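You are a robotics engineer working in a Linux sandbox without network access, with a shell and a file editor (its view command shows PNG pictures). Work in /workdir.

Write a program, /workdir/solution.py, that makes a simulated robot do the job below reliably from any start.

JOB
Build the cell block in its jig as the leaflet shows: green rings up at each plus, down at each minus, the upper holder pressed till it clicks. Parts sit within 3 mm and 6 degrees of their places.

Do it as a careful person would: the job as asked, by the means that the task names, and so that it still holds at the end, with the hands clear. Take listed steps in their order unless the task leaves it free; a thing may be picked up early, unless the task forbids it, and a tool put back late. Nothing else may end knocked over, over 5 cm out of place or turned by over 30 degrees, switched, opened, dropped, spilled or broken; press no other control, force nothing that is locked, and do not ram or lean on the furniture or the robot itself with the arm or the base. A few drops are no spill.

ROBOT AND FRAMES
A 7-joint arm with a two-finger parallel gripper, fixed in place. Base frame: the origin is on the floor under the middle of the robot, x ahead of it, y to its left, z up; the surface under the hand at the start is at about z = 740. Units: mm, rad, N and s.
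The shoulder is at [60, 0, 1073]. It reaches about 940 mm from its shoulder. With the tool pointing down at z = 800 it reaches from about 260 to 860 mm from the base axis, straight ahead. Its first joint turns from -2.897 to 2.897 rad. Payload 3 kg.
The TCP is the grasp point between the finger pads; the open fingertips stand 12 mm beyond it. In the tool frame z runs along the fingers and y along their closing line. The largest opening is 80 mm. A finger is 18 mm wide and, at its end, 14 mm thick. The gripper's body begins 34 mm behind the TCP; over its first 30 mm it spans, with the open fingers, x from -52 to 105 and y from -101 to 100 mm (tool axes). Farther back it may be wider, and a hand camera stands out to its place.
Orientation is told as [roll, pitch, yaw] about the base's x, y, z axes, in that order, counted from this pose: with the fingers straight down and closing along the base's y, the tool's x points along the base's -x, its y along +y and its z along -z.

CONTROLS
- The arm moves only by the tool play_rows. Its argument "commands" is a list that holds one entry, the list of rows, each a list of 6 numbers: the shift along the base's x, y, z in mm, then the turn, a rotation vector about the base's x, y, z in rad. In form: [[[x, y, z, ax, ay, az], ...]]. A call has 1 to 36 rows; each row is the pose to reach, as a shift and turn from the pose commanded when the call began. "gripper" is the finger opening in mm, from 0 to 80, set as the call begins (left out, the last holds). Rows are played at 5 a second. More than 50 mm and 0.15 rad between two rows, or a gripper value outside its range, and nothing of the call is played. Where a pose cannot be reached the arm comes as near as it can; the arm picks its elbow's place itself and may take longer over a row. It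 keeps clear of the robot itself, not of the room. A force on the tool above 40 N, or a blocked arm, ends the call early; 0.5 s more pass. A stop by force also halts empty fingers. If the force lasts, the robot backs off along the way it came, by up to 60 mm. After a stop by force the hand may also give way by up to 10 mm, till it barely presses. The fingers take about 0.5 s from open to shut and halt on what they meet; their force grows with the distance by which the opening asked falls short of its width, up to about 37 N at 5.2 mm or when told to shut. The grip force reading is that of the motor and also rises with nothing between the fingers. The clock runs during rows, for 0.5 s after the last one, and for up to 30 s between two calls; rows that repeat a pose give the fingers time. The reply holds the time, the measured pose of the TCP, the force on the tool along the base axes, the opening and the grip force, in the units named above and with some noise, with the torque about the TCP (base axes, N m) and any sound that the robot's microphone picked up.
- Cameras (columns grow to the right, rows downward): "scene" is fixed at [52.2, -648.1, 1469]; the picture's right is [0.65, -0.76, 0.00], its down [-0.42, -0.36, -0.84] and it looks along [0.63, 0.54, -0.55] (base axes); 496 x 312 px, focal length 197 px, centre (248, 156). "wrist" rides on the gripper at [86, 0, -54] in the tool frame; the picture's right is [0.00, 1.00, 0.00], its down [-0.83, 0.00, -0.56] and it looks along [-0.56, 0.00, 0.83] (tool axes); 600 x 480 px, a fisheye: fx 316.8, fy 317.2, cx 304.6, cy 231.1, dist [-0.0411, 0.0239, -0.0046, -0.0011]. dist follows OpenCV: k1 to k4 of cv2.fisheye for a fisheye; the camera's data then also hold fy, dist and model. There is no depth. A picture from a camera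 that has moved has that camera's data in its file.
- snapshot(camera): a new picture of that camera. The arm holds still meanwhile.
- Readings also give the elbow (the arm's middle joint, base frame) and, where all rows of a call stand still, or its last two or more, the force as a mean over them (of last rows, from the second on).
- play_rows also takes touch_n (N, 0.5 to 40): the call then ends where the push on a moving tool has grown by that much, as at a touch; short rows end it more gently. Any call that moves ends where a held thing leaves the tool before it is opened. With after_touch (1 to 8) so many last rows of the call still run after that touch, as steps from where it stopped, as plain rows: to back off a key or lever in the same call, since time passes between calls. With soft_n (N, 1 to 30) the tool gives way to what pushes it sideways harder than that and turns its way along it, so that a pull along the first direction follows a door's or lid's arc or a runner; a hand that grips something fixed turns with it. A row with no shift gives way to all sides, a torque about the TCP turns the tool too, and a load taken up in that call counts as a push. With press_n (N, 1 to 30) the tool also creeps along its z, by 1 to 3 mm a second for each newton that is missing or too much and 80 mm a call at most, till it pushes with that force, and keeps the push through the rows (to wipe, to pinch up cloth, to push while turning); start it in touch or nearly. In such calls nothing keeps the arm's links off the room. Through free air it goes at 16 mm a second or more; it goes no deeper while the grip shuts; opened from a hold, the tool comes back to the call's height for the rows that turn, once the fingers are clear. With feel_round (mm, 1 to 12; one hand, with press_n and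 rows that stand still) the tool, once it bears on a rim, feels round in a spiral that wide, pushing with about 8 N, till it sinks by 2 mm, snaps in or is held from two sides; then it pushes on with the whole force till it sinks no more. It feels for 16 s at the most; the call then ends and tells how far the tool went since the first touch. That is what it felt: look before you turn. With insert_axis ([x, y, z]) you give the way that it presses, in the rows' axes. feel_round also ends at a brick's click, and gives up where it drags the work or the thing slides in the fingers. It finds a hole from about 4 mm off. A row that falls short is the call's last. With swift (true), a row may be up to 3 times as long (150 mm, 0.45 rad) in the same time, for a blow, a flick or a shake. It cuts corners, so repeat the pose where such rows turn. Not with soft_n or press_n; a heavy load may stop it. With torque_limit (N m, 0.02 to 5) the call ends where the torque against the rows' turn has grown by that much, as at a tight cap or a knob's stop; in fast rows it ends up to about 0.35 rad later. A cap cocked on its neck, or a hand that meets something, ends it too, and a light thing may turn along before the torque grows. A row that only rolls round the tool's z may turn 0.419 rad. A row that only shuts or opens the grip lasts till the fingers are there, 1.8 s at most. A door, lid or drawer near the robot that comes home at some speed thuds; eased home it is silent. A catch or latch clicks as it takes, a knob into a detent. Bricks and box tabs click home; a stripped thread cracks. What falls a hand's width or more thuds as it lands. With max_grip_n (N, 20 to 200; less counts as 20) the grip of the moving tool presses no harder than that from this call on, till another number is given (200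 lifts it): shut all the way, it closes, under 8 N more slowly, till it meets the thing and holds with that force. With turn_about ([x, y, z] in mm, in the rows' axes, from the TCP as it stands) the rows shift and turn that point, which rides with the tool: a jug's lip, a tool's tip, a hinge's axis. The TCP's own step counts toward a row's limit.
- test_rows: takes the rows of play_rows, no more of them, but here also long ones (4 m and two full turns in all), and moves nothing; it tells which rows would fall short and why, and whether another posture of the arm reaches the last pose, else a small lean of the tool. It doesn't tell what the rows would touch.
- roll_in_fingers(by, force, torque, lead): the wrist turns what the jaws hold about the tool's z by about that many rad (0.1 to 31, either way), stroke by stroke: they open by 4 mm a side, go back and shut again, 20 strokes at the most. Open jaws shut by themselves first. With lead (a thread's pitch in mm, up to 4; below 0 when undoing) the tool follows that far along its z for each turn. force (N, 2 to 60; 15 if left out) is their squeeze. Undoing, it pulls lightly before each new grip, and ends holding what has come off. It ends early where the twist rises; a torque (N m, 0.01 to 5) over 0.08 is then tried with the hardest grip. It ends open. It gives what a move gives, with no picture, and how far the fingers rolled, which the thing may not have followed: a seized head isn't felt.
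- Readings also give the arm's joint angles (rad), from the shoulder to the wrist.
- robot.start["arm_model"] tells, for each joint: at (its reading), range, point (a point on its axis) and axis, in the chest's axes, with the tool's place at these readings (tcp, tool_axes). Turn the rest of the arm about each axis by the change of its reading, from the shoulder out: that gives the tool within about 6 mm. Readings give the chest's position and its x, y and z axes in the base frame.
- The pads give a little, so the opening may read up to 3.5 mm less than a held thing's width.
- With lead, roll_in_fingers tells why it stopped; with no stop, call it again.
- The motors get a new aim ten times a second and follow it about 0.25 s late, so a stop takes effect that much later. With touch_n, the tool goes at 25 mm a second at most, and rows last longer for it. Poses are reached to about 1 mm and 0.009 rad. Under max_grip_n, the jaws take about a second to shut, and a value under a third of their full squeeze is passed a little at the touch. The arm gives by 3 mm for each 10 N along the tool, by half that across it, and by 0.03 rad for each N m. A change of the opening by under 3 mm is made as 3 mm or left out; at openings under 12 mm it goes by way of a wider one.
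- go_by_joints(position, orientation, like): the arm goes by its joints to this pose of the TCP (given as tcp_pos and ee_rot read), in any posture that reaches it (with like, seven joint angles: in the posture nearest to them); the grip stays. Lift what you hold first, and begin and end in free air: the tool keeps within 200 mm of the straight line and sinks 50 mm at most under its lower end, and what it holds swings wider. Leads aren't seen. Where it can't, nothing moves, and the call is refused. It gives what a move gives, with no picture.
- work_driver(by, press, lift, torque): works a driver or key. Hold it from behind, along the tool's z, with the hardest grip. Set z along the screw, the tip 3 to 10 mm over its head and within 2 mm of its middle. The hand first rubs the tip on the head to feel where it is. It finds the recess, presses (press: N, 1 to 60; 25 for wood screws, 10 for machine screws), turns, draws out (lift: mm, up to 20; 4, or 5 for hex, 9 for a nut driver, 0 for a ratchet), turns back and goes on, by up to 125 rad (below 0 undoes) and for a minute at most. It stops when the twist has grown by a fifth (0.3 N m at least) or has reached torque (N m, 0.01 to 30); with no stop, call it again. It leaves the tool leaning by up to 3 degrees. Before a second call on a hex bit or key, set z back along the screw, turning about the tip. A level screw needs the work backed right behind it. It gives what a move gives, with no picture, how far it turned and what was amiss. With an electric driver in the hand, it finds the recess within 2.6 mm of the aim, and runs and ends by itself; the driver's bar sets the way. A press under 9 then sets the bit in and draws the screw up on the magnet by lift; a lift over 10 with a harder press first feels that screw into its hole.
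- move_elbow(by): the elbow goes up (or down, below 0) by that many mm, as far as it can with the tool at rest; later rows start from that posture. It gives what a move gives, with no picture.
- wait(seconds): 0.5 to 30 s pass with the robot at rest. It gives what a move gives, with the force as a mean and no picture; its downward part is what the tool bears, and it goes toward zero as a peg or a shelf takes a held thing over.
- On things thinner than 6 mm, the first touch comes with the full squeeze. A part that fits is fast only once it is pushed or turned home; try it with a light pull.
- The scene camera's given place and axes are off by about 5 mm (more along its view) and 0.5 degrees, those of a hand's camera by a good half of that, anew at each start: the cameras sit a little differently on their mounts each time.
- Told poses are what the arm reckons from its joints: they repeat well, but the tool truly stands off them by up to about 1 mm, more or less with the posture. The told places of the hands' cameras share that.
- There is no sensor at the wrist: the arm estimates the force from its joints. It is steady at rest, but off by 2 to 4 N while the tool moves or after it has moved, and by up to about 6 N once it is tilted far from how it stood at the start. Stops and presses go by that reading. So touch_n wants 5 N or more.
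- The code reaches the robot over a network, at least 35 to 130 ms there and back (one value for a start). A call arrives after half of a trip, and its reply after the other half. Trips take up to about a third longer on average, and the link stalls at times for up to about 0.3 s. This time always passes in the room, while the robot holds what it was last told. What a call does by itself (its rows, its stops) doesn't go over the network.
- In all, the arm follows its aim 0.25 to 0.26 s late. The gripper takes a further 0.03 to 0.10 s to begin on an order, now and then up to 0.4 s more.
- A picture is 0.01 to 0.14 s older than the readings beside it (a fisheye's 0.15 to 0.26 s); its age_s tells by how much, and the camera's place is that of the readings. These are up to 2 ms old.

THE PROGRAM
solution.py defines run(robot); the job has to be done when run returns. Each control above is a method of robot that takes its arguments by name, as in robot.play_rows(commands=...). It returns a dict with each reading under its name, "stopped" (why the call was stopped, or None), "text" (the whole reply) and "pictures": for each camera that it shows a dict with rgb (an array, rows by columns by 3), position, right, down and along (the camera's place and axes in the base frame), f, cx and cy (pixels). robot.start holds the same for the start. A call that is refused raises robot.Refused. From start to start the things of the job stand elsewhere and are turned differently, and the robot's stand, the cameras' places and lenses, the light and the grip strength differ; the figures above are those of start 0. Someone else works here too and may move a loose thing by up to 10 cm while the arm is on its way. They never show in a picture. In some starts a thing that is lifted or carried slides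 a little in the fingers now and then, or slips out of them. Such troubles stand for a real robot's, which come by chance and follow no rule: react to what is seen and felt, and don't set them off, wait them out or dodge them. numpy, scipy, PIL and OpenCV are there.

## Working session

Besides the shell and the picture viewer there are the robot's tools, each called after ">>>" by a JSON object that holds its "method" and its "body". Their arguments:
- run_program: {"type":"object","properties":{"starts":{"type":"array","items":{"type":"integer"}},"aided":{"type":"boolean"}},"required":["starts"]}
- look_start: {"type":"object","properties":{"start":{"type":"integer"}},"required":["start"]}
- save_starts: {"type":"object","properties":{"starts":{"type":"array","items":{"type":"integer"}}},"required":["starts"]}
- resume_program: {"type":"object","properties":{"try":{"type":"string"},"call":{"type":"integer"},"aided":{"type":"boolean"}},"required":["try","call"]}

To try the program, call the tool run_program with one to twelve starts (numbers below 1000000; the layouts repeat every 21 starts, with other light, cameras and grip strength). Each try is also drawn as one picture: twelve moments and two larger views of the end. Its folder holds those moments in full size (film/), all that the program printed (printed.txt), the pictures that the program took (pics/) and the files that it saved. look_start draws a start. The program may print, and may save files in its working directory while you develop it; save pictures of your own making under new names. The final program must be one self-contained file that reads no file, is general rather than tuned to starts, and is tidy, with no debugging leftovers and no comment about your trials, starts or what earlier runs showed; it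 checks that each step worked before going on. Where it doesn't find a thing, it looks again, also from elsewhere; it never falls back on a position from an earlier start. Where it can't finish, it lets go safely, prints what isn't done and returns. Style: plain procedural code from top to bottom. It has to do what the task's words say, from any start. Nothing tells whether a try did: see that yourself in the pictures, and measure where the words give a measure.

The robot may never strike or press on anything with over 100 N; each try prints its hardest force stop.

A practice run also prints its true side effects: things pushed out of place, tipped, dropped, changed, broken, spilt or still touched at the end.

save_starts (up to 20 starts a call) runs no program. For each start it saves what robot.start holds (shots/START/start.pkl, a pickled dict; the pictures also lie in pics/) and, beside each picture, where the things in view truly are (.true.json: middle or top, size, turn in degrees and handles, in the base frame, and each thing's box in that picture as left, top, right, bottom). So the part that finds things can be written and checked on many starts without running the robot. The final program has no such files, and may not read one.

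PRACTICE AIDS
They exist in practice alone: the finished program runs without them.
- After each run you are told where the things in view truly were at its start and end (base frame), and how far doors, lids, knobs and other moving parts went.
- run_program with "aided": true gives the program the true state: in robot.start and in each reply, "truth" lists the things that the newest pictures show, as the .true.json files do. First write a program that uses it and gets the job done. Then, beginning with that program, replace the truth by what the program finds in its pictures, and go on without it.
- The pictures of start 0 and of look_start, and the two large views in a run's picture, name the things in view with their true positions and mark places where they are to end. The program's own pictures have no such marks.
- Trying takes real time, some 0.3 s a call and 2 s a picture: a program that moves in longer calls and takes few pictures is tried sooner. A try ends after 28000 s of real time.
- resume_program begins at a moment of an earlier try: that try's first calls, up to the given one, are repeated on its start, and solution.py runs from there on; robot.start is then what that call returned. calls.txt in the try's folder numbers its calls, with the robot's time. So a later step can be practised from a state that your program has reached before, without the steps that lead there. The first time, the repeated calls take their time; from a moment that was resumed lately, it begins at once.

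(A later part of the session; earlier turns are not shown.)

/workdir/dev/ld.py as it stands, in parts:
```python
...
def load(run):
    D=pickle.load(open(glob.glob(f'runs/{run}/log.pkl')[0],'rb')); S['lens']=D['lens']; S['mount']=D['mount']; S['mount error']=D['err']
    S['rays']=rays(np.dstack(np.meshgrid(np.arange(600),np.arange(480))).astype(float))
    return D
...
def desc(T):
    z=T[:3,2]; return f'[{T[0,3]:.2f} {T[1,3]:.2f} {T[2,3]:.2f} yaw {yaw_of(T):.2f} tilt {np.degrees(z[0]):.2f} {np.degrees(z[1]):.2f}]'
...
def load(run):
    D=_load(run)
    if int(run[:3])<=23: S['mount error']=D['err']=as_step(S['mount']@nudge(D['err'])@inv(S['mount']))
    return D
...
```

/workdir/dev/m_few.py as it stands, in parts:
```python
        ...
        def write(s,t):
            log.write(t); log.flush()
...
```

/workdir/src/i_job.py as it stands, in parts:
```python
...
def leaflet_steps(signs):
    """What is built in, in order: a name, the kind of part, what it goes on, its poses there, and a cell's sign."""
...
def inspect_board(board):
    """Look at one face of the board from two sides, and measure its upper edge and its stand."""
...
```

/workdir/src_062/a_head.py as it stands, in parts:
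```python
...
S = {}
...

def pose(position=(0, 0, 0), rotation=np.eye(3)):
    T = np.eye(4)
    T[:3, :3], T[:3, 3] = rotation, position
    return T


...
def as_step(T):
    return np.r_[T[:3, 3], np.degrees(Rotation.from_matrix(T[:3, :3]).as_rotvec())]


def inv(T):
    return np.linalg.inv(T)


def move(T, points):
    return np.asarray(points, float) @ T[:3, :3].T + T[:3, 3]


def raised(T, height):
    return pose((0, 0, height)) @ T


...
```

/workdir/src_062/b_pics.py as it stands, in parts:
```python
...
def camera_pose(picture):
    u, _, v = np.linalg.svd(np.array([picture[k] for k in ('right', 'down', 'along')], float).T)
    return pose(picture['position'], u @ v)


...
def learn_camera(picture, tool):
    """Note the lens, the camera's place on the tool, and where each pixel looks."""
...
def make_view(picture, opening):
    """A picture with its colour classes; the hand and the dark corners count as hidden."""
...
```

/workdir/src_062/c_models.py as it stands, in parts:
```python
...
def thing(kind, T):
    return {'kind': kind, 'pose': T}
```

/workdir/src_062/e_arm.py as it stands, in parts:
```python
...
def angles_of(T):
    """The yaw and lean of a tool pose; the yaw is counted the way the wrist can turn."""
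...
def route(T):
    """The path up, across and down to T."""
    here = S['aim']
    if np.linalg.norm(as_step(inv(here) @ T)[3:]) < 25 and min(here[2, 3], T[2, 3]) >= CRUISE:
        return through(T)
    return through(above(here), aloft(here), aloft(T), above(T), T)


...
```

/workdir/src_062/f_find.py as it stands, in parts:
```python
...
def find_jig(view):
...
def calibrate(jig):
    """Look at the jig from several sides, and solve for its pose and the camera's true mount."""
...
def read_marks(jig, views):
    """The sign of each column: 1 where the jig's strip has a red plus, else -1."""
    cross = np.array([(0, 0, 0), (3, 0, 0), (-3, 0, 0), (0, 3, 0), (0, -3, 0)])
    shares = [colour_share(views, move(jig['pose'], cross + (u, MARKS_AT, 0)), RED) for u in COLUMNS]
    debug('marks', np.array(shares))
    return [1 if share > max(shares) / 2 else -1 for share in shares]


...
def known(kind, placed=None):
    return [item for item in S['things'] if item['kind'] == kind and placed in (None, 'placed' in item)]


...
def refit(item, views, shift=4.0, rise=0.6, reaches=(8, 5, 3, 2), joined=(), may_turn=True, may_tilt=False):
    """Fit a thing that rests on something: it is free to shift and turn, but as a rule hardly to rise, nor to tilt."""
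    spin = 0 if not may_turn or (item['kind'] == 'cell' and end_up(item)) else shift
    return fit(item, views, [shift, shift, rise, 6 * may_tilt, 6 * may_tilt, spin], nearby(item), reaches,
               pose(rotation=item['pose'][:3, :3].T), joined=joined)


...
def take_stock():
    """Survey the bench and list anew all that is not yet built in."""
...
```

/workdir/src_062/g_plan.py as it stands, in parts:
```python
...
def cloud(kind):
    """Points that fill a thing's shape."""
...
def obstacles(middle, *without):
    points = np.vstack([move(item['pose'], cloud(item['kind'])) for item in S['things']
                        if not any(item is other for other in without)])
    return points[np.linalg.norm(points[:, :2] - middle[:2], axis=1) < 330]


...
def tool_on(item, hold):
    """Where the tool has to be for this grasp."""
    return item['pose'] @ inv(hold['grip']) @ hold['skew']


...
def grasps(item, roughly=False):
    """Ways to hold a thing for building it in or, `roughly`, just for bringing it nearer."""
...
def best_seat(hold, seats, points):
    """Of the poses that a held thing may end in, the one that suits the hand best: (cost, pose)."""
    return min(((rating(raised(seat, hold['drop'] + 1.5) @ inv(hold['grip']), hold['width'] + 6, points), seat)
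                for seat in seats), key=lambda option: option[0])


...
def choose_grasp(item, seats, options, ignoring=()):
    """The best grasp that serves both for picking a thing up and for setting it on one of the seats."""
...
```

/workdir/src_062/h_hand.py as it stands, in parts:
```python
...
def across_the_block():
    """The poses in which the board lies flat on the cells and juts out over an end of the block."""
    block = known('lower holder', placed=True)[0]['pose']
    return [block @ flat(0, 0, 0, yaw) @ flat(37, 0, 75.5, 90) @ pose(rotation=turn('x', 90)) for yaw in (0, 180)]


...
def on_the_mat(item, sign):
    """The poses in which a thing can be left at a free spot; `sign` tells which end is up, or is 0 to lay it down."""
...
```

```bash
cd /workdir && cat > dev/sheet.py <<'EOF'
"""sheet.py RUN first last [cols] [scale] [step]: contact sheet of a run's own pictures"""
import sys,glob,json,cv2,numpy as np,os
run,a,b=sys.argv[1],int(sys.argv[2]),int(sys.argv[3]); cols=int(sys.argv[4]) if len(sys.argv)>4 else 5; sc=float(sys.argv[5]) if len(sys.argv)>5 else .5
step=int(sys.argv[6]) if len(sys.argv)>6 else 1
fs=sorted((int(os.path.basename(f).split('_')[0]),f) for f in glob.glob(f'/workdir/runs/{run}/pics/*_wrist.png'))
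ims=[]
for n,f in [x for x in fs if a<=x[0]<=b][::step]:
    im=cv2.resize(cv2.imread(f)[:,60:540],None,fx=sc,fy=sc,interpolation=cv2.INTER_AREA); p=json.load(open(f[:-4]+'.json'))['position']
    cv2.putText(im,f'{n} {p[0]:.0f},{p[1]:.0f},{p[2]:.0f}',(3,13),0,.45,(0,255,255),1); ims.append(im)
while len(ims)%cols: ims.append(ims[0]*0)
cv2.imwrite('/workdir/dev/a.png',np.vstack([np.hstack(ims[i:i+cols]) for i in range(0,len(ims),cols)]))
EOF
python - <<'EOF'
import glob,json,os
for f in sorted(glob.glob('/workdir/runs/063_start122/pics/*_wrist.json'),key=lambda f:int(os.path.basename(f).split('_')[0])):
    n=int(os.path.basename(f).split('_')[0]); p=json.load(open(f))['position']
    if n>=380 and p[2]<1060: print(n,[round(x) for x in p],end='; ')
EOF
```

```text
385 [620, 64, 935]; 387 [554, 506, 960]; 389 [664, 454, 960]; 391 [542, 646, 954]; 393 [622, 625, 944]; 424 [712, 209, 973]; 427 [716, 134, 973]; 429 [782, 102, 973]; 431 [745, 162, 921]; 433 [794, 126, 870]; 449 [486, 268, 972]; 477 [555, 299, 973]; 479 [575, 228, 973]; 482 [647, 210, 973]; 509 [550, 288, 973]; 511 [571, 218, 973]; 513 [644, 199, 973]; 541 [540, 298, 973]; 543 [562, 227, 973]; 545 [634, 209, 973]; 572 [540, 301, 973]; 574 [562, 230, 973]; 576 [635, 213, 973]; 605 [514, 375, 907]; 607 [492, 428, 853]; 622 [506, 269, 967]; 646 [593, 113, 961]; 653 [593, 114, 921]; 655 [592, 113, 962]; 665 [594, 115, 922]; 667 [594, 115, 964]; 700 [465, -115, 972]; 702 [424, -178, 972]; 704 [459, -244, 973]; 707 [541, -49, 954]; 709 [414, -82, 954]; 712 [487, -180, 956]; 714 [423, -198, 905]; 724 [594, 116, 962]; 753 [396, 494, 974]; 755 [444, 438, 973]; 757 [518, 452, 973]; 761 [371, 587, 953]; 763 [338, 460, 953]; 765 [459, 476, 956]; 767 [442, 412, 905]; 773 [594, 116, 962]; 803 [494, -214, 903]; 805 [432, -232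, 853]; 825 [508, 135, 970]; 846 [593, 115, 961]; 876 [395, 493, 974]; 878 [443, 437, 974]; 880 [516, 451, 974]; 883 [370, 586, 954]; 885 [339, 459, 954]; 887 [459, 477, 956]; 889 [443, 413, 905]; 896 [593, 116, 962]; 925 [486, -111, 972]; 927 [446, -176, 973]; 929 [482, -241, 973]; 932 [540, -48, 954]; 934 [413, -82, 954]; 936 [487, -178, 956]; 938 [423, -196, 905]; 944 [594, 117, 962]; 
```

```bash
cd /workdir && cat > /tmp/s.py <<'EOF'
import sys,glob,json,cv2,numpy as np,os
run=sys.argv[1]; ims=[]
for n in sys.argv[3:]:
    f=f'/workdir/runs/{run}/pics/{int(n):03d}_wrist.png'
    im=cv2.resize(cv2.imread(f)[:,60:540],None,fx=float(sys.argv[2]),fy=float(sys.argv[2]),interpolation=cv2.INTER_AREA); p=json.load(open(f[:-4]+'.json'))['position']
    cv2.putText(im,f'{n} {p[0]:.0f},{p[1]:.0f},{p[2]:.0f}',(3,13),0,.45,(0,255,255),1); ims.append(im)
cols=int(1300/ims[0].shape[1])
while len(ims)%cols: ims.append(ims[0]*0)
cv2.imwrite('/workdir/dev/a.png',np.vstack([np.hstack(ims[i:i+cols]) for i in range(0,len(ims),cols)]))
EOF
cp /tmp/s.py dev/pick.py; python dev/pick.py 063_start122 0.66 385 424 431 433 449 479 511 543 574 605 607 622 646 653 655 665
```

```text
(no output)
```

View /workdir/dev/a.png

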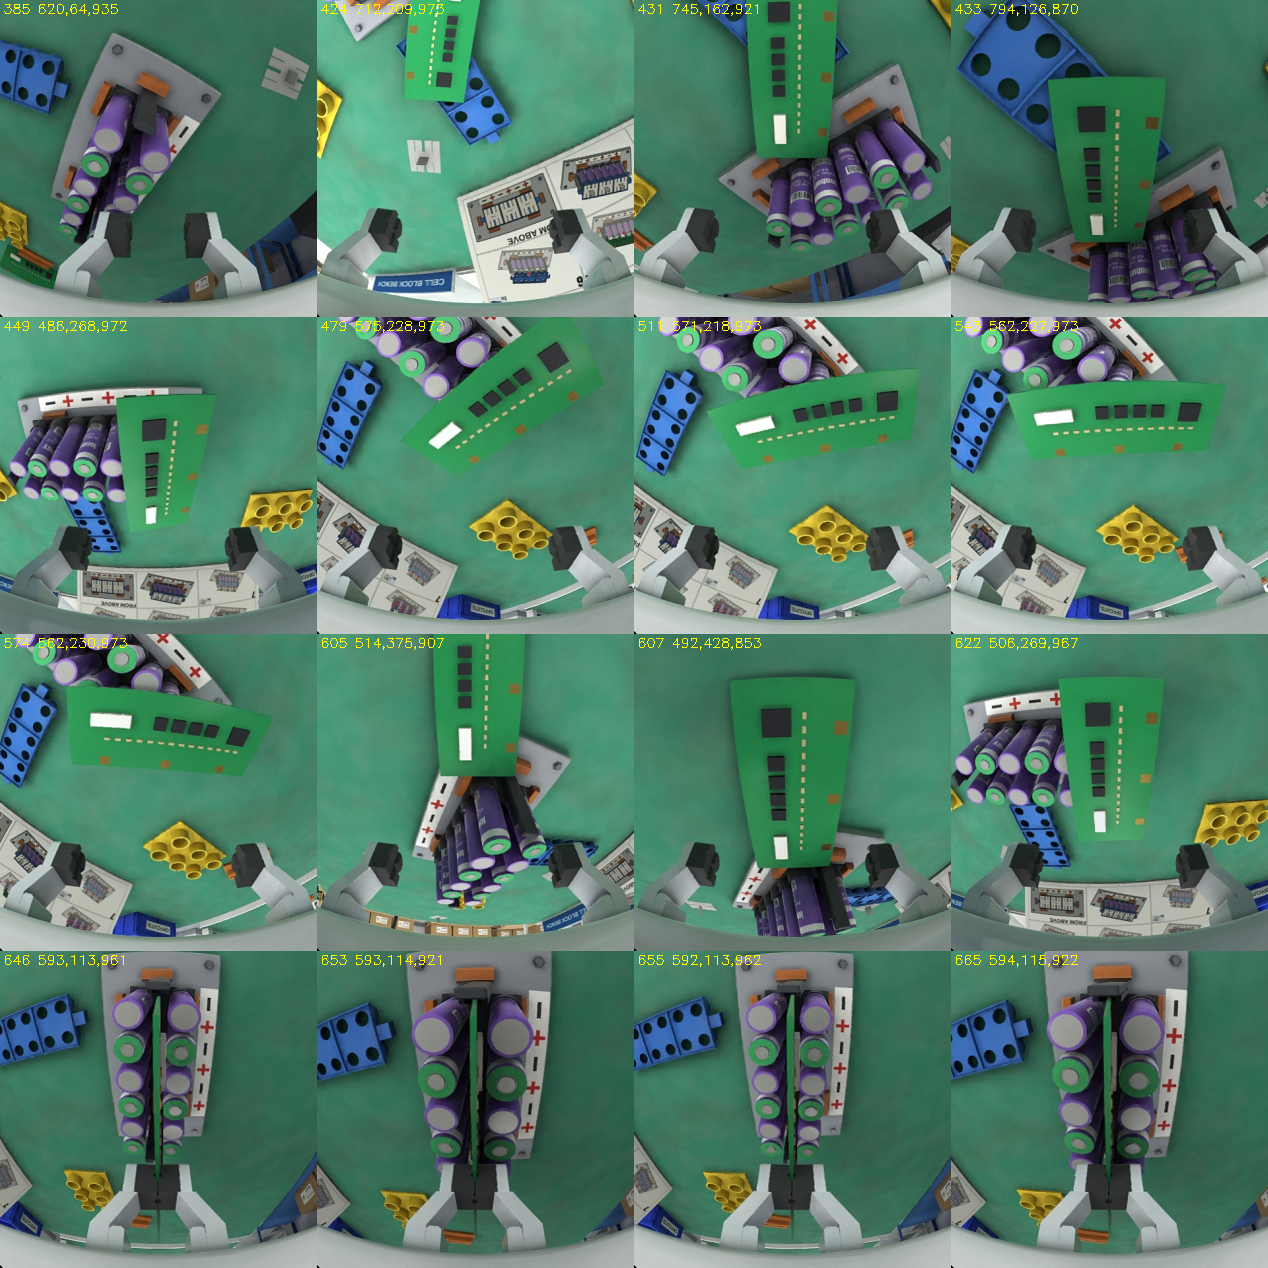

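```bash
cd /workdir && python dev/pick.py 063_start122 0.9 646 653 655 665 667 724 && awk '$1>=585 && $1<=660' runs/063_start122/calls.txt | tr '\n' ';'
```

```text
585 1288.3 s play_rows;586 1289.9 s play_rows;587 1291.8 s play_rows;588 1296.6 s play_rows;589 1296.7 s snapshot;590 1299.0 s play_rows;591 1300.4 s play_rows;592 1303.2 s play_rows;593 1306.2 s play_rows;594 1309.8 s play_rows;595 1313.0 s play_rows;596 1313.1 s snapshot;597 1315.4 s play_rows;598 1315.5 s snapshot;599 1317.8 s play_rows;600 1319.3 s play_rows;601 1320.5 s play_rows;602 1321.7 s play_rows;603 1322.9 s play_rows;604 1324.2 s play_rows;605 1327.0 s play_rows;606 1330.0 s play_rows;607 1333.0 s play_rows;608 1333.1 s snapshot;609 1335.3 s play_rows;610 1335.5 s snapshot;611 1337.7 s play_rows;612 1342.7 s play_rows;613 1344.0 s play_rows;614 1345.8 s play_rows;615 1347.0 s play_rows;616 1348.3 s play_rows;617 1351.7 s play_rows;618 1353.8 s play_rows;619 1356.4 s play_rows;620 1358.0 s play_rows;621 1361.3 s play_rows;622 1363.2 s go_by_joints;623 1368.9 s play_rows;624 1369.0 s snapshot;625 1372.3 s play_rows;626 1372.4 s snapshot;627 1375.7 s play_rows;628 1375.8 s snapshot;629 1379.0 s play_rows;630 1379.1 s snapshot;631 1382.2 s play_rows;632 1382.3 s snapshot;633 1384.9 s play_rows;634 1385.1 s snapshot;635 1387.7 s play_rows;636 1387.8 s snapshot;637 1390.5 s play_rows;638 1390.6 s snapshot;639 1393.2 s play_rows;640 1393.3 s snapshot;641 1418.8 s play_rows;642 1418.9 s snapshot;643 1423.0 s play_rows;644 1423.1 s snapshot;645 1427.1 s play_rows;646 1427.2 s snapshot;647 1435.0 s play_rows;648 1436.7 s play_rows;649 1436.8 s snapshot;650 1440.8 s play_rows;651 1440.9 s snapshot;652 1444.8 s play_rows;653 1445.0 s snapshot;654 1447.4 s play_rows;655 1447.5 s snapshot;656 1449.4 s play_rows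;657 1450.6 s play_rows;658 1451.8 s play_rows;659 1453.1 s play_rows;660 1454.3 s play_rows;
```

View /workdir/dev/a.png

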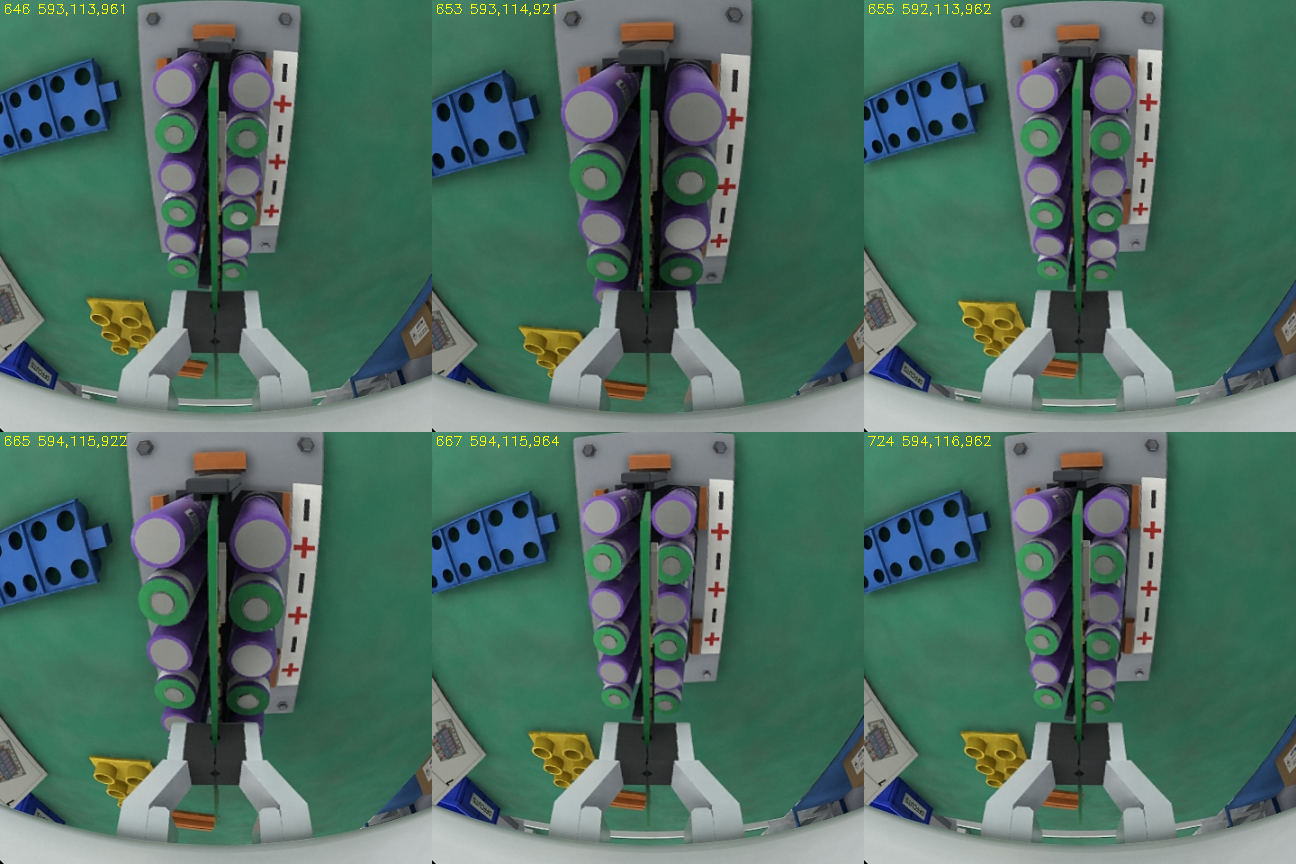

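```bash
cd /workdir && cat > dev/fin.py <<'EOF'
exec(open('/workdir/dev/ld.py').read())
import zlib
def pic(run,n):
    f=f'runs/{run}/pics/{n:03d}_wrist.png'; p=json.load(open(f[:-4]+'.json')); p['rgb']=cv2.imread(f)[...,::-1].copy(); return p
def nums(run): return sorted(int(os.path.basename(f).split('_')[0]) for f in glob.glob(f'runs/{run}/pics/*_wrist.png'))
def view(run,n,opening=80): return make_view(pic(run,n),opening)
def setup(run):
    """calibrate from a run's own pictures; returns the steps"""
    p=pic(run,0); cam=camera_pose(p)
    D=pickle.load(open(glob.glob('runs/062_start105/log.pkl')[0],'rb'))
    tool=cam@inv(D['mount']); learn_camera(p,tool); S['tool']=S['aim']=tool
    S.update(held=None,heard=set(),tried=[],surveys=0)
    N=nums(run); it=iter(N[1:])
    globals()['look_from']=lambda T,**k: view(run,next(it))
    jig=S['jig']=find_jig(view(run,0)); steps=leaflet_steps(read_marks(jig,calibrate(jig))); jig['placed']=True; S['things']=[jig]
    return steps
def place(steps,count):
    for name,kind,base,seats,sign in steps[:count]:
        S['things'].append(dict(thing(kind,known(base,placed=True)[0]['pose']@seats[0]),placed=True))
    S['steps']=steps[count:]
def stock(run,first):
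    it=iter([n for n in nums(run) if n>=first]); globals()['look_from']=lambda T,**k: view(run,next(it)); globals()['straighten_arm']=lambda:None
    take_stock()
    for t in S['things']:
        if 'placed' not in t: print(t['kind'],desc(t['pose']))
def save(run,call):
    open(f'runs/{run}/state_{call}.pkl','wb').write(zlib.compress(pickle.dumps({k:v for k,v in S.items() if k not in('robot','rays','clouds','survey')}|{'survey':[dict(v,rgb=None) for v in S['survey']]})))
EOF
cat > dev/t104.py <<'EOF'
exec(open('dev/fin.py').read())
run='063_start122'
steps=setup(run); print(desc(S['jig']['pose']),S['mount error']); place(steps,13)
h=known('lower holder')[0]; cells=known('cell')
for ns,op in (([385],27),([405,407,409,411],80),([431,433],80),([449],72),([458,460,462],80),([490,492,494,496],80),([522,524,526],80),([553,555,557],80),([587,589,591],80),([605,607],80),([622],72),([646],1),([655],1),([667],1)):
    V=[view(run,n,op) for n in ns]
    T,share=refit(h,V,3.0,3.0,(8,5,3,2),cells,may_tilt=True)
    print(ns,as_step(inv(h['pose'])@T),round(share,2))
stock(run,458)
b=known('board')[0]; print(as_step(inv(across_the_block()[0])@b['pose']),as_step(inv(across_the_block()[1])@b['pose']))
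EOF
python dev/t104.py; awk '$1>=405 && $1<=470' runs/063_start122/calls.txt | tr '\n' ';'
```

```text
marks [1. 0. 1. 0. 1. 0.]
[594.17 199.73 748.16 yaw -89.96 tilt -0.02 0.01] [-2.84  1.58  1.09 -0.24  0.41 -0.29]
[385] [ 0.86 -0.3   1.49  0.23 -0.21 -0.18] 0.85
[405, 407, 409, 411] [10.49 -0.39  5.29  3.2  -3.45  0.09] 0.24
[431, 433] [ 9.42 -6.28  8.3  -9.03 -2.08 -0.62] 0.83
[449] [ 5.23 -8.55 -1.57 -7.48 -1.58 -0.66] 0.09
[458, 460, 462] [10.74  1.67  7.14  5.13 -3.35 -0.39] 0.2
[490, 492, 494, 496] [10.71 -2.89 -0.05 -1.4  -3.88 -1.16] 0.22
[522, 524, 526] [ 8.91 -3.59 -2.76 -2.94 -2.47 -1.09] 0.27
[553, 555, 557] [ 5.09 -3.17  5.78 -3.67 -2.81 -2.61] 0.6
[587, 589, 591] [ 4.51 -3.12  6.25 -3.67 -2.87 -2.63] 0.76
[605, 607] [-1.08 -2.4   6.74 -1.04 -0.84 -1.47] 0.28
[622] [ 2.82 -0.85 -7.11 -0.21  0.27 -1.45] 0.07
[646] [ 4.88 -2.04  6.7  -3.52 -3.26 -2.42] 0.78
[655] [ 1.89 -1.69  6.51 -4.55 -2.55 -2.24] 0.81
[667] [ 0.44 -1.52  0.86 -1.1   0.26  1.97] 0.12
stray [628.01 280.11 765.  ] board [595.46 239.74 837.74 yaw 177.78 tilt -0.04 55.63] [0.17, 0.91, 0.23, 0.15, 0.51, 0.14]
leaflet [898.28 290.37 740.00 yaw -87.00 tilt 28.61 1.50]
caddy [677.96 -60.33 738.61 yaw 111.58 tilt 0.00 0.00]
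caddy [726.23 478.12 740.89 yaw 92.38 tilt 0.00 0.00]
upper holder [754.45 159.06 739.72 yaw 6.37 tilt 0.00 0.00]
plate [676.89 -352.84 739.65 yaw 160.86 tilt 0.00 0.00]
plate [826.72 71.00 740.21 yaw 59.97 tilt 0.00 0.00]
plate [479.07 23.72 741.53 yaw 108.45 tilt 0.00 0.00]
board [595.46 239.74 837.74 yaw 177.78 tilt -0.04 55.63]
[  1.35  12.28 -77.    14.54 176.99 -21.46] [-1.35 12.28  3.   13.8  -1.13  9.34]
405 823.0 s play_rows;406 824.6 s play_rows;407 825.4 s play_rows;408 828.6 s play_rows;409 832.0 s play_rows;410 832.2 s snapshot;411 835.4 s play_rows;412 835.5 s snapshot;413 838.8 s play_rows;414 838.9 s snapshot;415 842.1 s play_rows;416 842.3 s snapshot;417 845.1 s play_rows;418 845.2 s snapshot;419 847.9 s play_rows;420 848.0 s snapshot;421 850.6 s play_rows;422 850.7 s snapshot;423 853.4 s play_rows;424 853.5 s snapshot;425 856.2 s play_rows;426 856.3 s snapshot;427 879.6 s play_rows;428 879.7 s snapshot;429 883.8 s play_rows;430 884.0 s snapshot;431 887.8 s play_rows;432 887.9 s snapshot;433 898.9 s play_rows;434 902.0 s play_rows;435 906.4 s play_rows;436 908.0 s play_rows;437 910.5 s play_rows;438 911.9 s play_rows;439 915.9 s play_rows;440 916.0 s snapshot;441 919.3 s play_rows;442 919.5 s snapshot;443 922.8 s play_rows;444 922.9 s snapshot;445 926.1 s play_rows;446 926.3 s snapshot;447 928.9 s play_rows;448 929.0 s snapshot;449 931.7 s play_rows;450 931.8 s snapshot;451 934.5 s play_rows;452 934.6 s snapshot;453 937.2 s play_rows;454 937.3 s snapshot;455 940.0 s play_rows;456 940.1 s snapshot;457 963.7 s play_rows;458 963.8 s snapshot;459 967.6 s play_rows;460 967.7 s snapshot;461 971.8 s play_rows;462 971.9 s snapshot;463 983.4 s play_rows;464 986.4 s play_rows;465 990.8 s play_rows;466 992.4 s play_rows;467 994.9 s play_rows;468 996.5 s play_rows;469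 1000.8 s play_rows;470 1000.9 s snapshot;
```

```bash
cd /workdir && awk '$1>=355 && $1<=408' runs/063_start122/calls.txt | tr '\n' ';'; python dev/pick.py 063_start122 0.9 385 391 393 407 409 431
```

```text
355 696.4 s play_rows;356 698.1 s play_rows;357 698.9 s play_rows;358 700.4 s play_rows;359 704.2 s play_rows;360 704.3 s snapshot;361 707.6 s play_rows;362 707.7 s snapshot;363 711.0 s play_rows;364 711.1 s snapshot;365 714.3 s play_rows;366 714.5 s snapshot;367 717.5 s play_rows;368 717.6 s snapshot;369 720.3 s play_rows;370 720.4 s snapshot;371 723.0 s play_rows;372 723.1 s snapshot;373 725.8 s play_rows;374 726.0 s snapshot;375 728.6 s play_rows;376 728.8 s snapshot;377 754.0 s play_rows;378 754.1 s snapshot;379 759.0 s play_rows;380 759.1 s snapshot;381 763.6 s play_rows;382 763.7 s snapshot;383 772.8 s play_rows;384 772.9 s snapshot;385 775.4 s play_rows;386 775.5 s snapshot;387 777.7 s play_rows;388 779.0 s play_rows;389 780.2 s play_rows;390 781.4 s play_rows;391 785.4 s play_rows;392 787.0 s play_rows;393 788.9 s play_rows;394 796.7 s play_rows;395 797.9 s play_rows;396 799.8 s play_rows;397 802.1 s play_rows;398 803.5 s play_rows;399 805.4 s play_rows;400 806.8 s play_rows;401 806.9 s snapshot;402 811.9 s play_rows;403 817.3 s play_rows;404 818.2 s go_by_joints;405 823.0 s play_rows;406 824.6 s play_rows;407 825.4 s play_rows;408 828.6 s play_rows;
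```

View /workdir/dev/a.png

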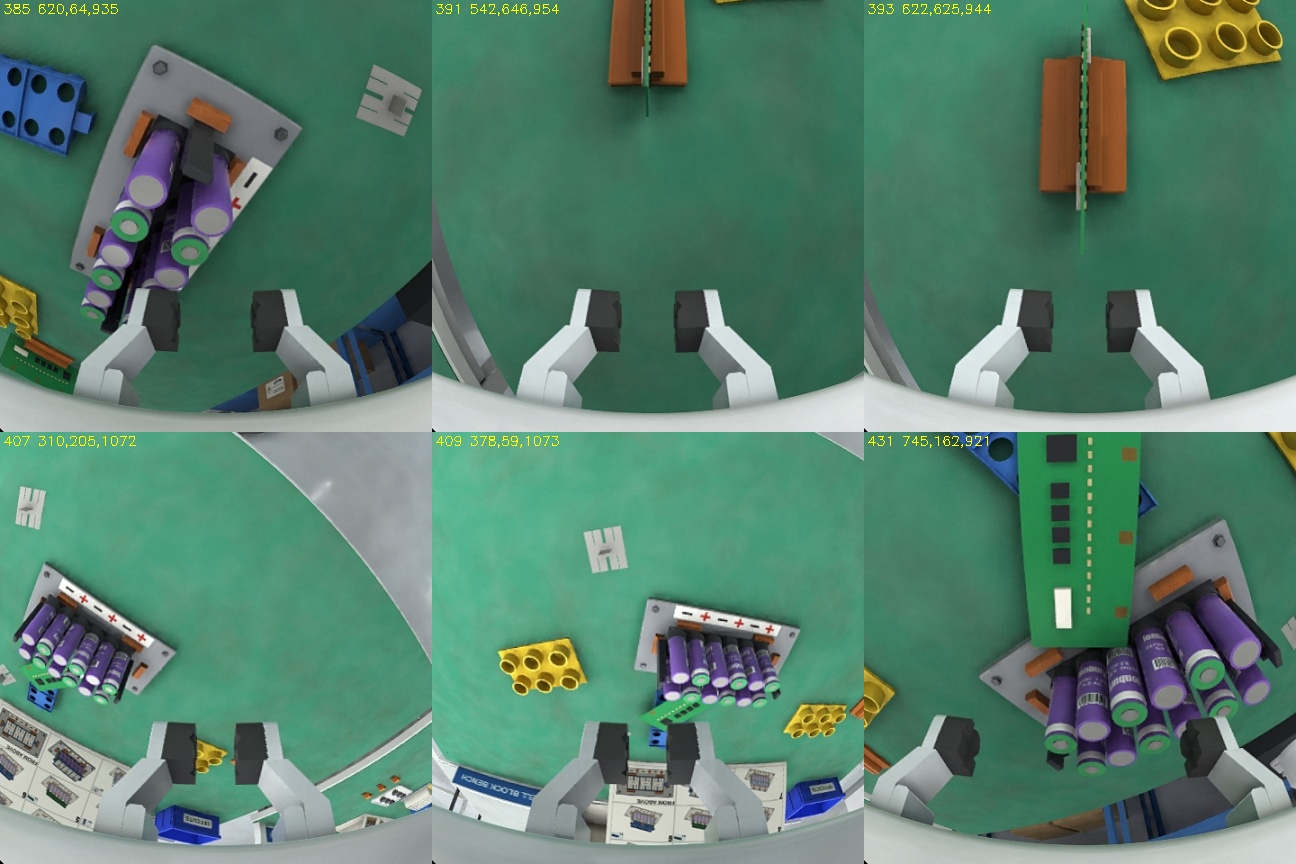

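```bash
cd /workdir && cat >> dev/fin.py <<'EOF'
def callmap(run):
    C=[l.split() for l in open(f'runs/{run}/calls.txt')]
    return dict(zip(nums(run)[1:],[int(c[0]) for c in C if c[-1]=='snapshot']))
EOF
python - <<'EOF'
exec(open('dev/fin.py').read())
m=callmap('063_start122'); print({k:v for k,v in m.items() if 380<=k<=460})
m=callmap('063_start121'); print(m)
EOF
awk '$1>=335 && $1<=360' runs/063_start122/calls.txt | tr '\n' ';'
```

```text
{385: 341, 387: 343, 389: 345, 391: 347, 393: 349, 405: 360, 407: 362, 409: 364, 411: 366, 413: 368, 416: 370, 418: 372, 420: 374, 422: 376, 424: 378, 427: 380, 429: 382, 431: 384, 433: 386, 449: 401, 458: 410, 460: 412}
{3: 2, 5: 4, 8: 6, 11: 8, 13: 10, 16: 12, 18: 14, 21: 16, 23: 18, 26: 20, 28: 22, 31: 24, 33: 26, 36: 28, 42: 32, 44: 34, 55: 43, 69: 54, 73: 57, 75: 59, 93: 74, 96: 76, 98: 78, 100: 80, 103: 82, 105: 84, 107: 86, 109: 88, 112: 90, 115: 92, 117: 94, 119: 96, 122: 98, 124: 100, 135: 110, 147: 121, 150: 123, 152: 125, 158: 131, 169: 141, 172: 143, 174: 145, 180: 151, 188: 158, 190: 160, 192: 162, 200: 169, 210: 178, 212: 180, 214: 182, 222: 189, 234: 200, 240: 205, 242: 207, 244: 209, 246: 211, 248: 213, 250: 215, 253: 217, 255: 219, 257: 221, 260: 223, 262: 225, 264: 227, 266: 229, 268: 231, 271: 233, 277: 238, 279: 240, 281: 242, 283: 244, 285: 246, 287: 248, 289: 250, 291: 252, 294: 254, 296: 256, 298: 258, 300: 260, 306: 265, 308: 267, 310: 269, 312: 271, 314: 273, 316: 275, 318: 277, 320: 279, 322: 281, 325: 283, 327: 285, 329: 287, 337: 294, 339: 296, 341: 298, 343: 300, 345: 302, 347: 304, 349: 306, 351: 308, 353: 310, 356: 312, 358: 314, 360: 316, 366: 321, 368: 323, 370: 325, 372: 327, 374: 329, 376: 331, 378: 333, 380: 335, 382: 337, 385: 339, 387: 341, 389: 343, 395: 348, 397: 350, 399: 352, 401: 354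, 403: 356, 405: 358, 407: 360, 409: 362, 411: 364, 413: 366, 416: 368, 418: 370, 425: 377, 428: 379, 430: 381, 432: 383, 434: 385, 436: 387, 438: 389, 440: 391, 442: 393, 444: 395, 446: 397, 448: 399, 454: 404, 456: 406, 458: 408, 460: 410, 462: 412, 464: 414, 466: 416, 468: 418, 470: 420, 472: 422, 474: 424, 477: 426, 482: 431, 484: 433, 486: 435, 488: 437, 490: 439, 492: 441, 494: 443, 496: 445, 499: 447, 501: 449, 503: 451, 505: 453, 513: 460, 515: 462, 517: 464, 519: 466, 521: 468, 523: 470, 525: 472, 527: 474, 529: 476, 531: 478, 533: 480, 535: 482, 541: 487, 543: 489, 545: 491, 547: 493, 549: 495, 551: 497, 553: 499, 555: 501, 557: 503, 559: 505, 561: 507, 563: 509}
335 653.0 s play_rows;336 654.3 s play_rows;337 656.3 s play_rows;338 657.9 s play_rows;339 659.7 s play_rows;340 661.0 s play_rows;341 661.1 s snapshot;342 666.6 s play_rows;343 666.7 s snapshot;344 672.0 s play_rows;345 672.1 s snapshot;346 679.2 s play_rows;347 679.3 s snapshot;348 681.5 s play_rows;349 681.7 s snapshot;350 683.6 s play_rows;351 684.8 s play_rows;352 686.9 s play_rows;353 688.5 s play_rows;354 690.4 s play_rows;355 696.4 s play_rows;356 698.1 s play_rows;357 698.9 s play_rows;358 700.4 s play_rows;359 704.2 s play_rows;360 704.3 s snapshot;
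```

```bash
cd /workdir && cat > solution.py <<'EOF'
def run(robot):
    print(robot.start['text'][:1500])
    robot.snapshot(camera='scene'); robot.snapshot(camera='wrist')
EOF
```

```text
(no output)
```

>>> {"method": "resume_program", "body": {"try": "063_start122", "call": 355}}

```text
start 122: the program ran to its end; ended at 697 s after 2 calls; force stops 0; side effects: none; picture: runs/064_start122/film.png
truly, at the start (base frame, mm): black lower holder middle [737.0, 318.0, 776.0], turned 138.0 degrees; green sensing board middle [666.0, 610.0, 781.0], turned -17.0 degrees; banded cell middle [869.0, -61.0, 775.0], turned 69.0 degrees; banded cell middle [658.0, -69.0, 781.0], turned -5.0 degrees; banded cell middle [718.0, -95.0, 781.0], turned 136.0 degrees; banded cell middle [675.0, -112.0, 781.0], turned 89.0 degrees; banded cell middle [739.0, 66.0, 775.0], turned -172.0 degrees; banded cell middle [465.0, 353.0, 775.0], turned -129.0 degrees; banded cell middle [641.0, -26.0, 781.0], turned -99.0 degrees; banded cell middle [754.0, 434.0, 781.0], turned -166.0 degrees; banded cell middle [752.0, 479.0, 781.0], turned 100.0 degrees; banded cell middle [486.0, 405.0, 775.0], turned -20.0 degrees; banded cell middle [706.0, 478.0, 781.0], turned 53.0 degrees; banded cell middle [750.0, 525.0, 781.0], turned 6.0 degrees; tabbed nickel plate middle [678.0, -353.0, 750.0], turned -19.0 degrees; tabbed nickel plate middle [828.0, 71.0, 750.0], turned -120.0 degrees
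truly, at the end (base frame, mm): black lower holder middle [594.0, 192.0, 793.0], turned 90.0 degrees; green sensing board middle [697.0, 177.0, 762.0], turned -35.0 degrees; banded cell middle [612.0, 204.0, 791.0], turned 78.0 degrees; banded cell middle [577.0, 253.0, 795.0], turned -51.0 degrees; banded cell middle [578.0, 229.0, 796.0], turned 168.0 degrees; banded cell middle [576.0, 180.0, 798.0], turned -169.0 degrees; banded cell middle [612.0, 154.0, 793.0], turned -157.0 degrees; banded cell middle [577.0, 155.0, 798.0], turned -168.0 degrees; banded cell middle [576.0, 131.0, 799.0], turned -11.0 degrees; banded cell middle [611.0, 179.0, 792.0], turned -146.0 degrees; banded cell middle [612.0, 253.0, 789.0], turned -169.0 degrees; banded cell middle [577.0, 204.0, 797.0], turned -67.0 degrees; banded cell middle [611.0, 130.0, 794.0], turned 79.0 degrees; banded cell middle [612.0, 228.0, 790.0], turned -122.0 degrees; tabbed nickel plate middle [678.0, -353.0, 750.0], turned -19.0 degrees; tabbed nickel plate middle [828.0, 71.0, 750.0], turned -120.0 degrees
t: 696.4
tcp_pos: [541.0, 148.3, 919.9]
ee_rot: [0.033, 0.141, 1.436]
contact_force: [2.7, 0.5, 1.5]
torque: [-0.14, 0.39, -0.2]
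opening: 0.0
gripper_force: 31.9
joint angles: [0.206, 0.14, 0.12, 2.304, -0.18, 0.801, -0.977]
elbow: [180.1, 34.8, 1374.9]
joints allow a turn about the tool's z of: [2.967, -2.618]
chest position: [0.0, -0.1, 1073.2]
chest axes: [[1.0, 0.0002, 0.0], [-0.0002, 1.0, 0.0001], [0.0, -0.0001, 1.0]]
stopped in row 27: the held thing left the tool; the commanded pose is now the measured one
```

```bash
cd /workdir && grep -H -B4 "left the tool" runs/06[02]_*/full.txt runs/045_*/full.txt runs/031_*/full.txt | grep -A4 "PART board\|pick board\|pick upper\|pick lower" | grep -v "locate" | cut -c6-220 | head -70
cat > dev/t105.py <<'EOF'
exec(open('dev/fin.py').read())
run='063_start122'
steps=setup(run); place(steps,13); stock(run,16)
S['things']=[t for t in S['things'] if t['kind']!='cell' or 'placed' in t]
b=known('board')[0]; it=iter([387,389]); look_from=lambda T,**k: view(run,next(it),27)
inspect_board(b)
seats=on_the_mat(b,1); hold=choose_grasp(b,seats,grasps(b,roughly=True)); T=tool_on(b,hold); print(angles_of(T),inv(hold['grip'])[:3,3])
c,seat=best_seat(hold,seats,obstacles(seats[0][:3,3],b)); G=raised(seat,40)@inv(hold['grip']); print(desc(seat),angles_of(G))
S['aim']=raised(T,25)
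for U in route(G)[::2]: print(U[:3,3],angles_of(U),move(U@hold['grip'],cloud('board'))[:,2].min().round())
EOF
python dev/t105.py | tail -32
```

```text
060_start92/full.txt-[37 p16] pick lower holder [ 0.09  0.33  0.13 -0.11  0.23 -0.07] width 4.7 34.3
060_start92/full.txt:[39 p16] >> stopped in row 6: the held thing left the tool; the commande {} [714.7, 94.2, 919.7]

060_start92/full.txt-[391 p84] threaded 3.4 [ 0.8  -1.38 -2.6  -0.08 -0.57 -0.12] [0.5, -3.9, 6.3]
060_start92/full.txt-[393 p85] board [ 0.   -0.2   0.    0.11 -0.    0.26] overhang -6.400000000000006

060_start92/full.txt-[404 p85] pick board [-0.7   0.45 -0.2   0.11  0.11  0.17] width 0.6 33.7
060_start92/full.txt:[406 p85] >> stopped in row 10: the held thing left the tool; the command {'heard': 'thud'} [555.3, -167.9, 920.4]


060_start92/full.txt-[450 p102] pick board [ 0.62 -0.33  3.43  0.09 -0.25  0.18] width 64.8 34.0
060_start92/full.txt:[452 p102] >> stopped in row 6: the held thing left the tool; the commande {'heard': 'thud'} [529.9, -195.4, 920.0]


060_start96/full.txt-[429 p94] pick upper holder [ 0.46 -0.22  0.09 -0.17 -0.23  0.1 ] width 59.7 32.8
060_start96/full.txt:[431 p94] >> stopped in row 4: the held thing left the tool; the commande {} [777.1, 19.4, 878.9]


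060_start98/full.txt-[408 p98] pick board [-0.11 -0.17  0.22 -0.    0.01 -0.01] width 0.6 41.6
060_start98/full.txt:[410 p98] >> stopped in row 19: the held thing left the tool; the command {'heard': 'thud'} [492.7, 396.0, 920.8]


062_start110/full.txt-[363 p76] pick board [-0.08 -0.13  0.14 -0.08  0.02  0.13] width 0.6 41.1
062_start110/full.txt:[365 p76] >> stopped in row 25: the held thing left the tool; the command {'heard': 'thud'} [607.1, -62.5, 920.4]


062_start113/full.txt-[353 p75] pick board [-0.2  -0.29 -0.24  0.27  0.23 -0.09] width 0.8 43.8
062_start113/full.txt-[362 p75] landed [-0.08 -0.38 -0.27 -0.19 -0.06  0.05] [-2.4, 1.6, 8.5]
062_start113/full.txt-[369 p75] pick board [-0.05 -0.48  0.8  -0.11  0.   -0.23] width 0.5 43.8
062_start113/full.txt:[370 p75] >> stopped in row 5: the held thing left the tool; the commande {} [538.3, -292.8, 831.8]


045_start80/full.txt-[326 p70] pick board [ 0.37  0.37 -0.57 -0.01  0.01 -0.14] width 0.7 33.0
045_start80/full.txt:[328 p70] >> stopped in row 31: the held thing left the tool; the command {} [547.2, 94.1, 919.7]

045_start80/full.txt-[402 p91] pick board [-0.05  0.04 -0.55  0.08 -0.03  0.27] width 0.7 33.2
045_start80/full.txt-[407 p91] landed [ -0.65  -0.53 -12.65  -0.23   0.26  -0.18] [0.4, -0.2, 1.3]
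045_start80/full.txt-[414 p91] pick board [ 0.28 -0.27  0.2  -0.17  0.11 -0.18] width 0.7 33.2
045_start80/full.txt:[416 p91] >> stopped in row 4: the held thing left the tool; the commande {} [506.3, -175.2, 919.4]

045_start80/full.txt-[461 p103] pick board [ 0.17 -0.12 -0.42 -0.2   0.13  0.06] width 0.7 33.1
045_start80/full.txt-[466 p103] landed [-1.11 -0.36 -6.89 -0.11 -0.13  0.11] [0.0, -0.7, 0.0]
045_start80/full.txt-[470 p103] pick board [-0.19  0.17  0.4  -0.11 -0.    0.11] width 0.7 33.3
045_start80/full.txt:[471 p103] >> stopped in row 6: the held thing left the tool; the commande {} [467.0, 494.0, 832.2]


045_start84/full.txt-[383 p84] pick board [-0.08  0.52 -0.33 -0.2  -0.27 -0.04] width 1.0 37.9
045_start84/full.txt-[388 p84] landed [-0.69 -0.31  0.23  0.12  0.11 -0.16] [1.2, -2.7, 4.0]
045_start84/full.txt-[392 p84] pick board [-0.05  0.39  0.5  -0.   -0.17 -0.2 ] width 0.7 38.2
045_start84/full.txt:[394 p84] >> stopped in row 11: the held thing left the tool; the command {'heard': 'thud'} [569.7, 241.5, 919.9]

045_start84/full.txt-[424 p95] pick board [-0.18 -0.27  3.8  -0.22 -0.05  0.01] width 64.9 37.5
045_start84/full.txt-[430 p95] landed [-0.98  0.31 -1.38  0.29 -0.07  0.01] [-2.8, -0.9, 5.7]
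045_start84/full.txt-[441 p96] pick board [-0.34  0.12 -0.15 -0.08  0.22  0.1 ] width 0.7 37.6
045_start84/full.txt:[443 p96] >> stopped in row 28: the held thing left the tool; the command {'heard': 'thud'} [507.2, 457.6, 920.7]


031_start42/full.txt-[41 p17] pick lower holder [ 0.25 -0.08  0.16 -0.11  0.11  0.01] width 4.5 35.0
031_start42/full.txt:[43 p17] >> stopped in row 6: the held thing left the tool; the commande {} [668.7, 258.5, 919.9]


031_start42/full.txt-[465 p118] pick board [-0.06 -0.1   0.03 -0.02  0.14 -0.15] width 0.9 35.1
031_start42/full.txt-[474 p118] landed [ 0.06 -0.3  -0.33 -0.29 -0.34 -0.  ] [-0.9, -0.1, 8.1]
031_start42/full.txt-[477 p118] pick board [-0.15  0.22 -0.1  -0.   -0.23 -0.  ] width 0.7 35.1
031_start42/full.txt-[480 p119] board [-0.    0.79  0.    0.2   0.   -0.42] 0.43 overhang 2.8499999999999943
031_start42/full.txt:[481 p119] >> stopped in row 9: the held thing left the tool; the commande {'heard': 'thud'} [484.3, 324.4, 920.4]


031_start49/full.txt-[444 p89] pick upper holder [ 0.21  0.63 -0.04  0.11 -0.   -0.13] width 59.6 32.9
031_start49/full.txt:[446 p89] >> stopped in row 9: the held thing left the tool; the commande {'heard': 'thud'} [691.5, 50.4, 919.3]
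plate [826.54 70.55 740.19 yaw 60.03 tilt 0.00 0.00]
board [664.37 609.41 747.21 yaw 162.81 tilt 0.00 0.00]
stand [664.37 609.41 739.71 yaw 162.81 tilt 0.00 0.00]
locate board [0.87 0.69 0.03] 0.95
inspect [ 0.02 -0.19  0.11 -0.58  0.   -0.06] [ 0.18 -3.49 -6.74  0.58  0.   -0.4 ]
[163.03  -8.76 -28.69] [70.   0.  68.5]
[506.60 -175.91 740.00 yaw 15.00 tilt 0.00 0.00] [15.   -7.76 28.98]
[598.16 630.14 863.52] [163.03  -8.76 -28.69] 795.0
[598.16 630.14 920.  ] [163.03  -8.76 -28.69] 851.0
[562.7  588.62 920.  ] [163.03  -8.76 -28.69] 851.0
[515.81 533.71 920.  ] [163.03  -8.76 -28.69] 851.0
[502.96 504.52 920.  ] [160.27  -8.74 -27.62] 849.0
[505.76 478.52 920.  ] [154.57  -8.7  -25.4 ] 843.0
[508.82 450.07 920.  ] [148.33  -8.66 -22.97] 837.0
[512.29 417.87 920.  ] [141.27  -8.61 -20.21] 830.0
[516.24 381.1  920.  ] [133.2   -8.56 -17.07] 823.0
[520.71 339.55 920.  ] [124.09  -8.5  -13.52] 816.0
[525.66 293.59 920.  ] [114.01  -8.43  -9.59] 809.0
[530.97 244.16 920.  ] [103.17  -8.36  -5.37] 804.0
[536.51 192.66 920.  ] [91.87 -8.28 -0.97] 802.0
[542.1  140.72 920.  ] [80.48 -8.2   3.47] 803.0
[547.55  90.06 920.  ] [69.36 -8.13  7.8 ] 806.0
[552.7   42.22 920.  ] [58.87 -8.06 11.89] 812.0
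[557.42  -1.62 920.  ] [49.25 -7.99 15.63] 819.0
[561.63 -40.79 920.  ] [40.66 -7.94 18.98] 827.0
[565.33 -75.21 920.  ] [33.12 -7.89 21.92] 834.0
[ 568.58 -105.4   920.  ] [26.49 -7.84 24.5 ] 840.0
[ 571.49 -132.44  920.  ] [20.56 -7.8  26.81] 846.0
[ 574.22 -157.8   920.  ] [15.   -7.76 28.98] 851.0
[ 574.22 -157.8   899.62] [15.   -7.76 28.98] 831.0
[ 574.22 -157.8   848.5 ] [15.   -7.76 28.98] 780.0
[ 574.22 -157.8   848.5 ] [15.   -7.76 28.98] 780.0
```

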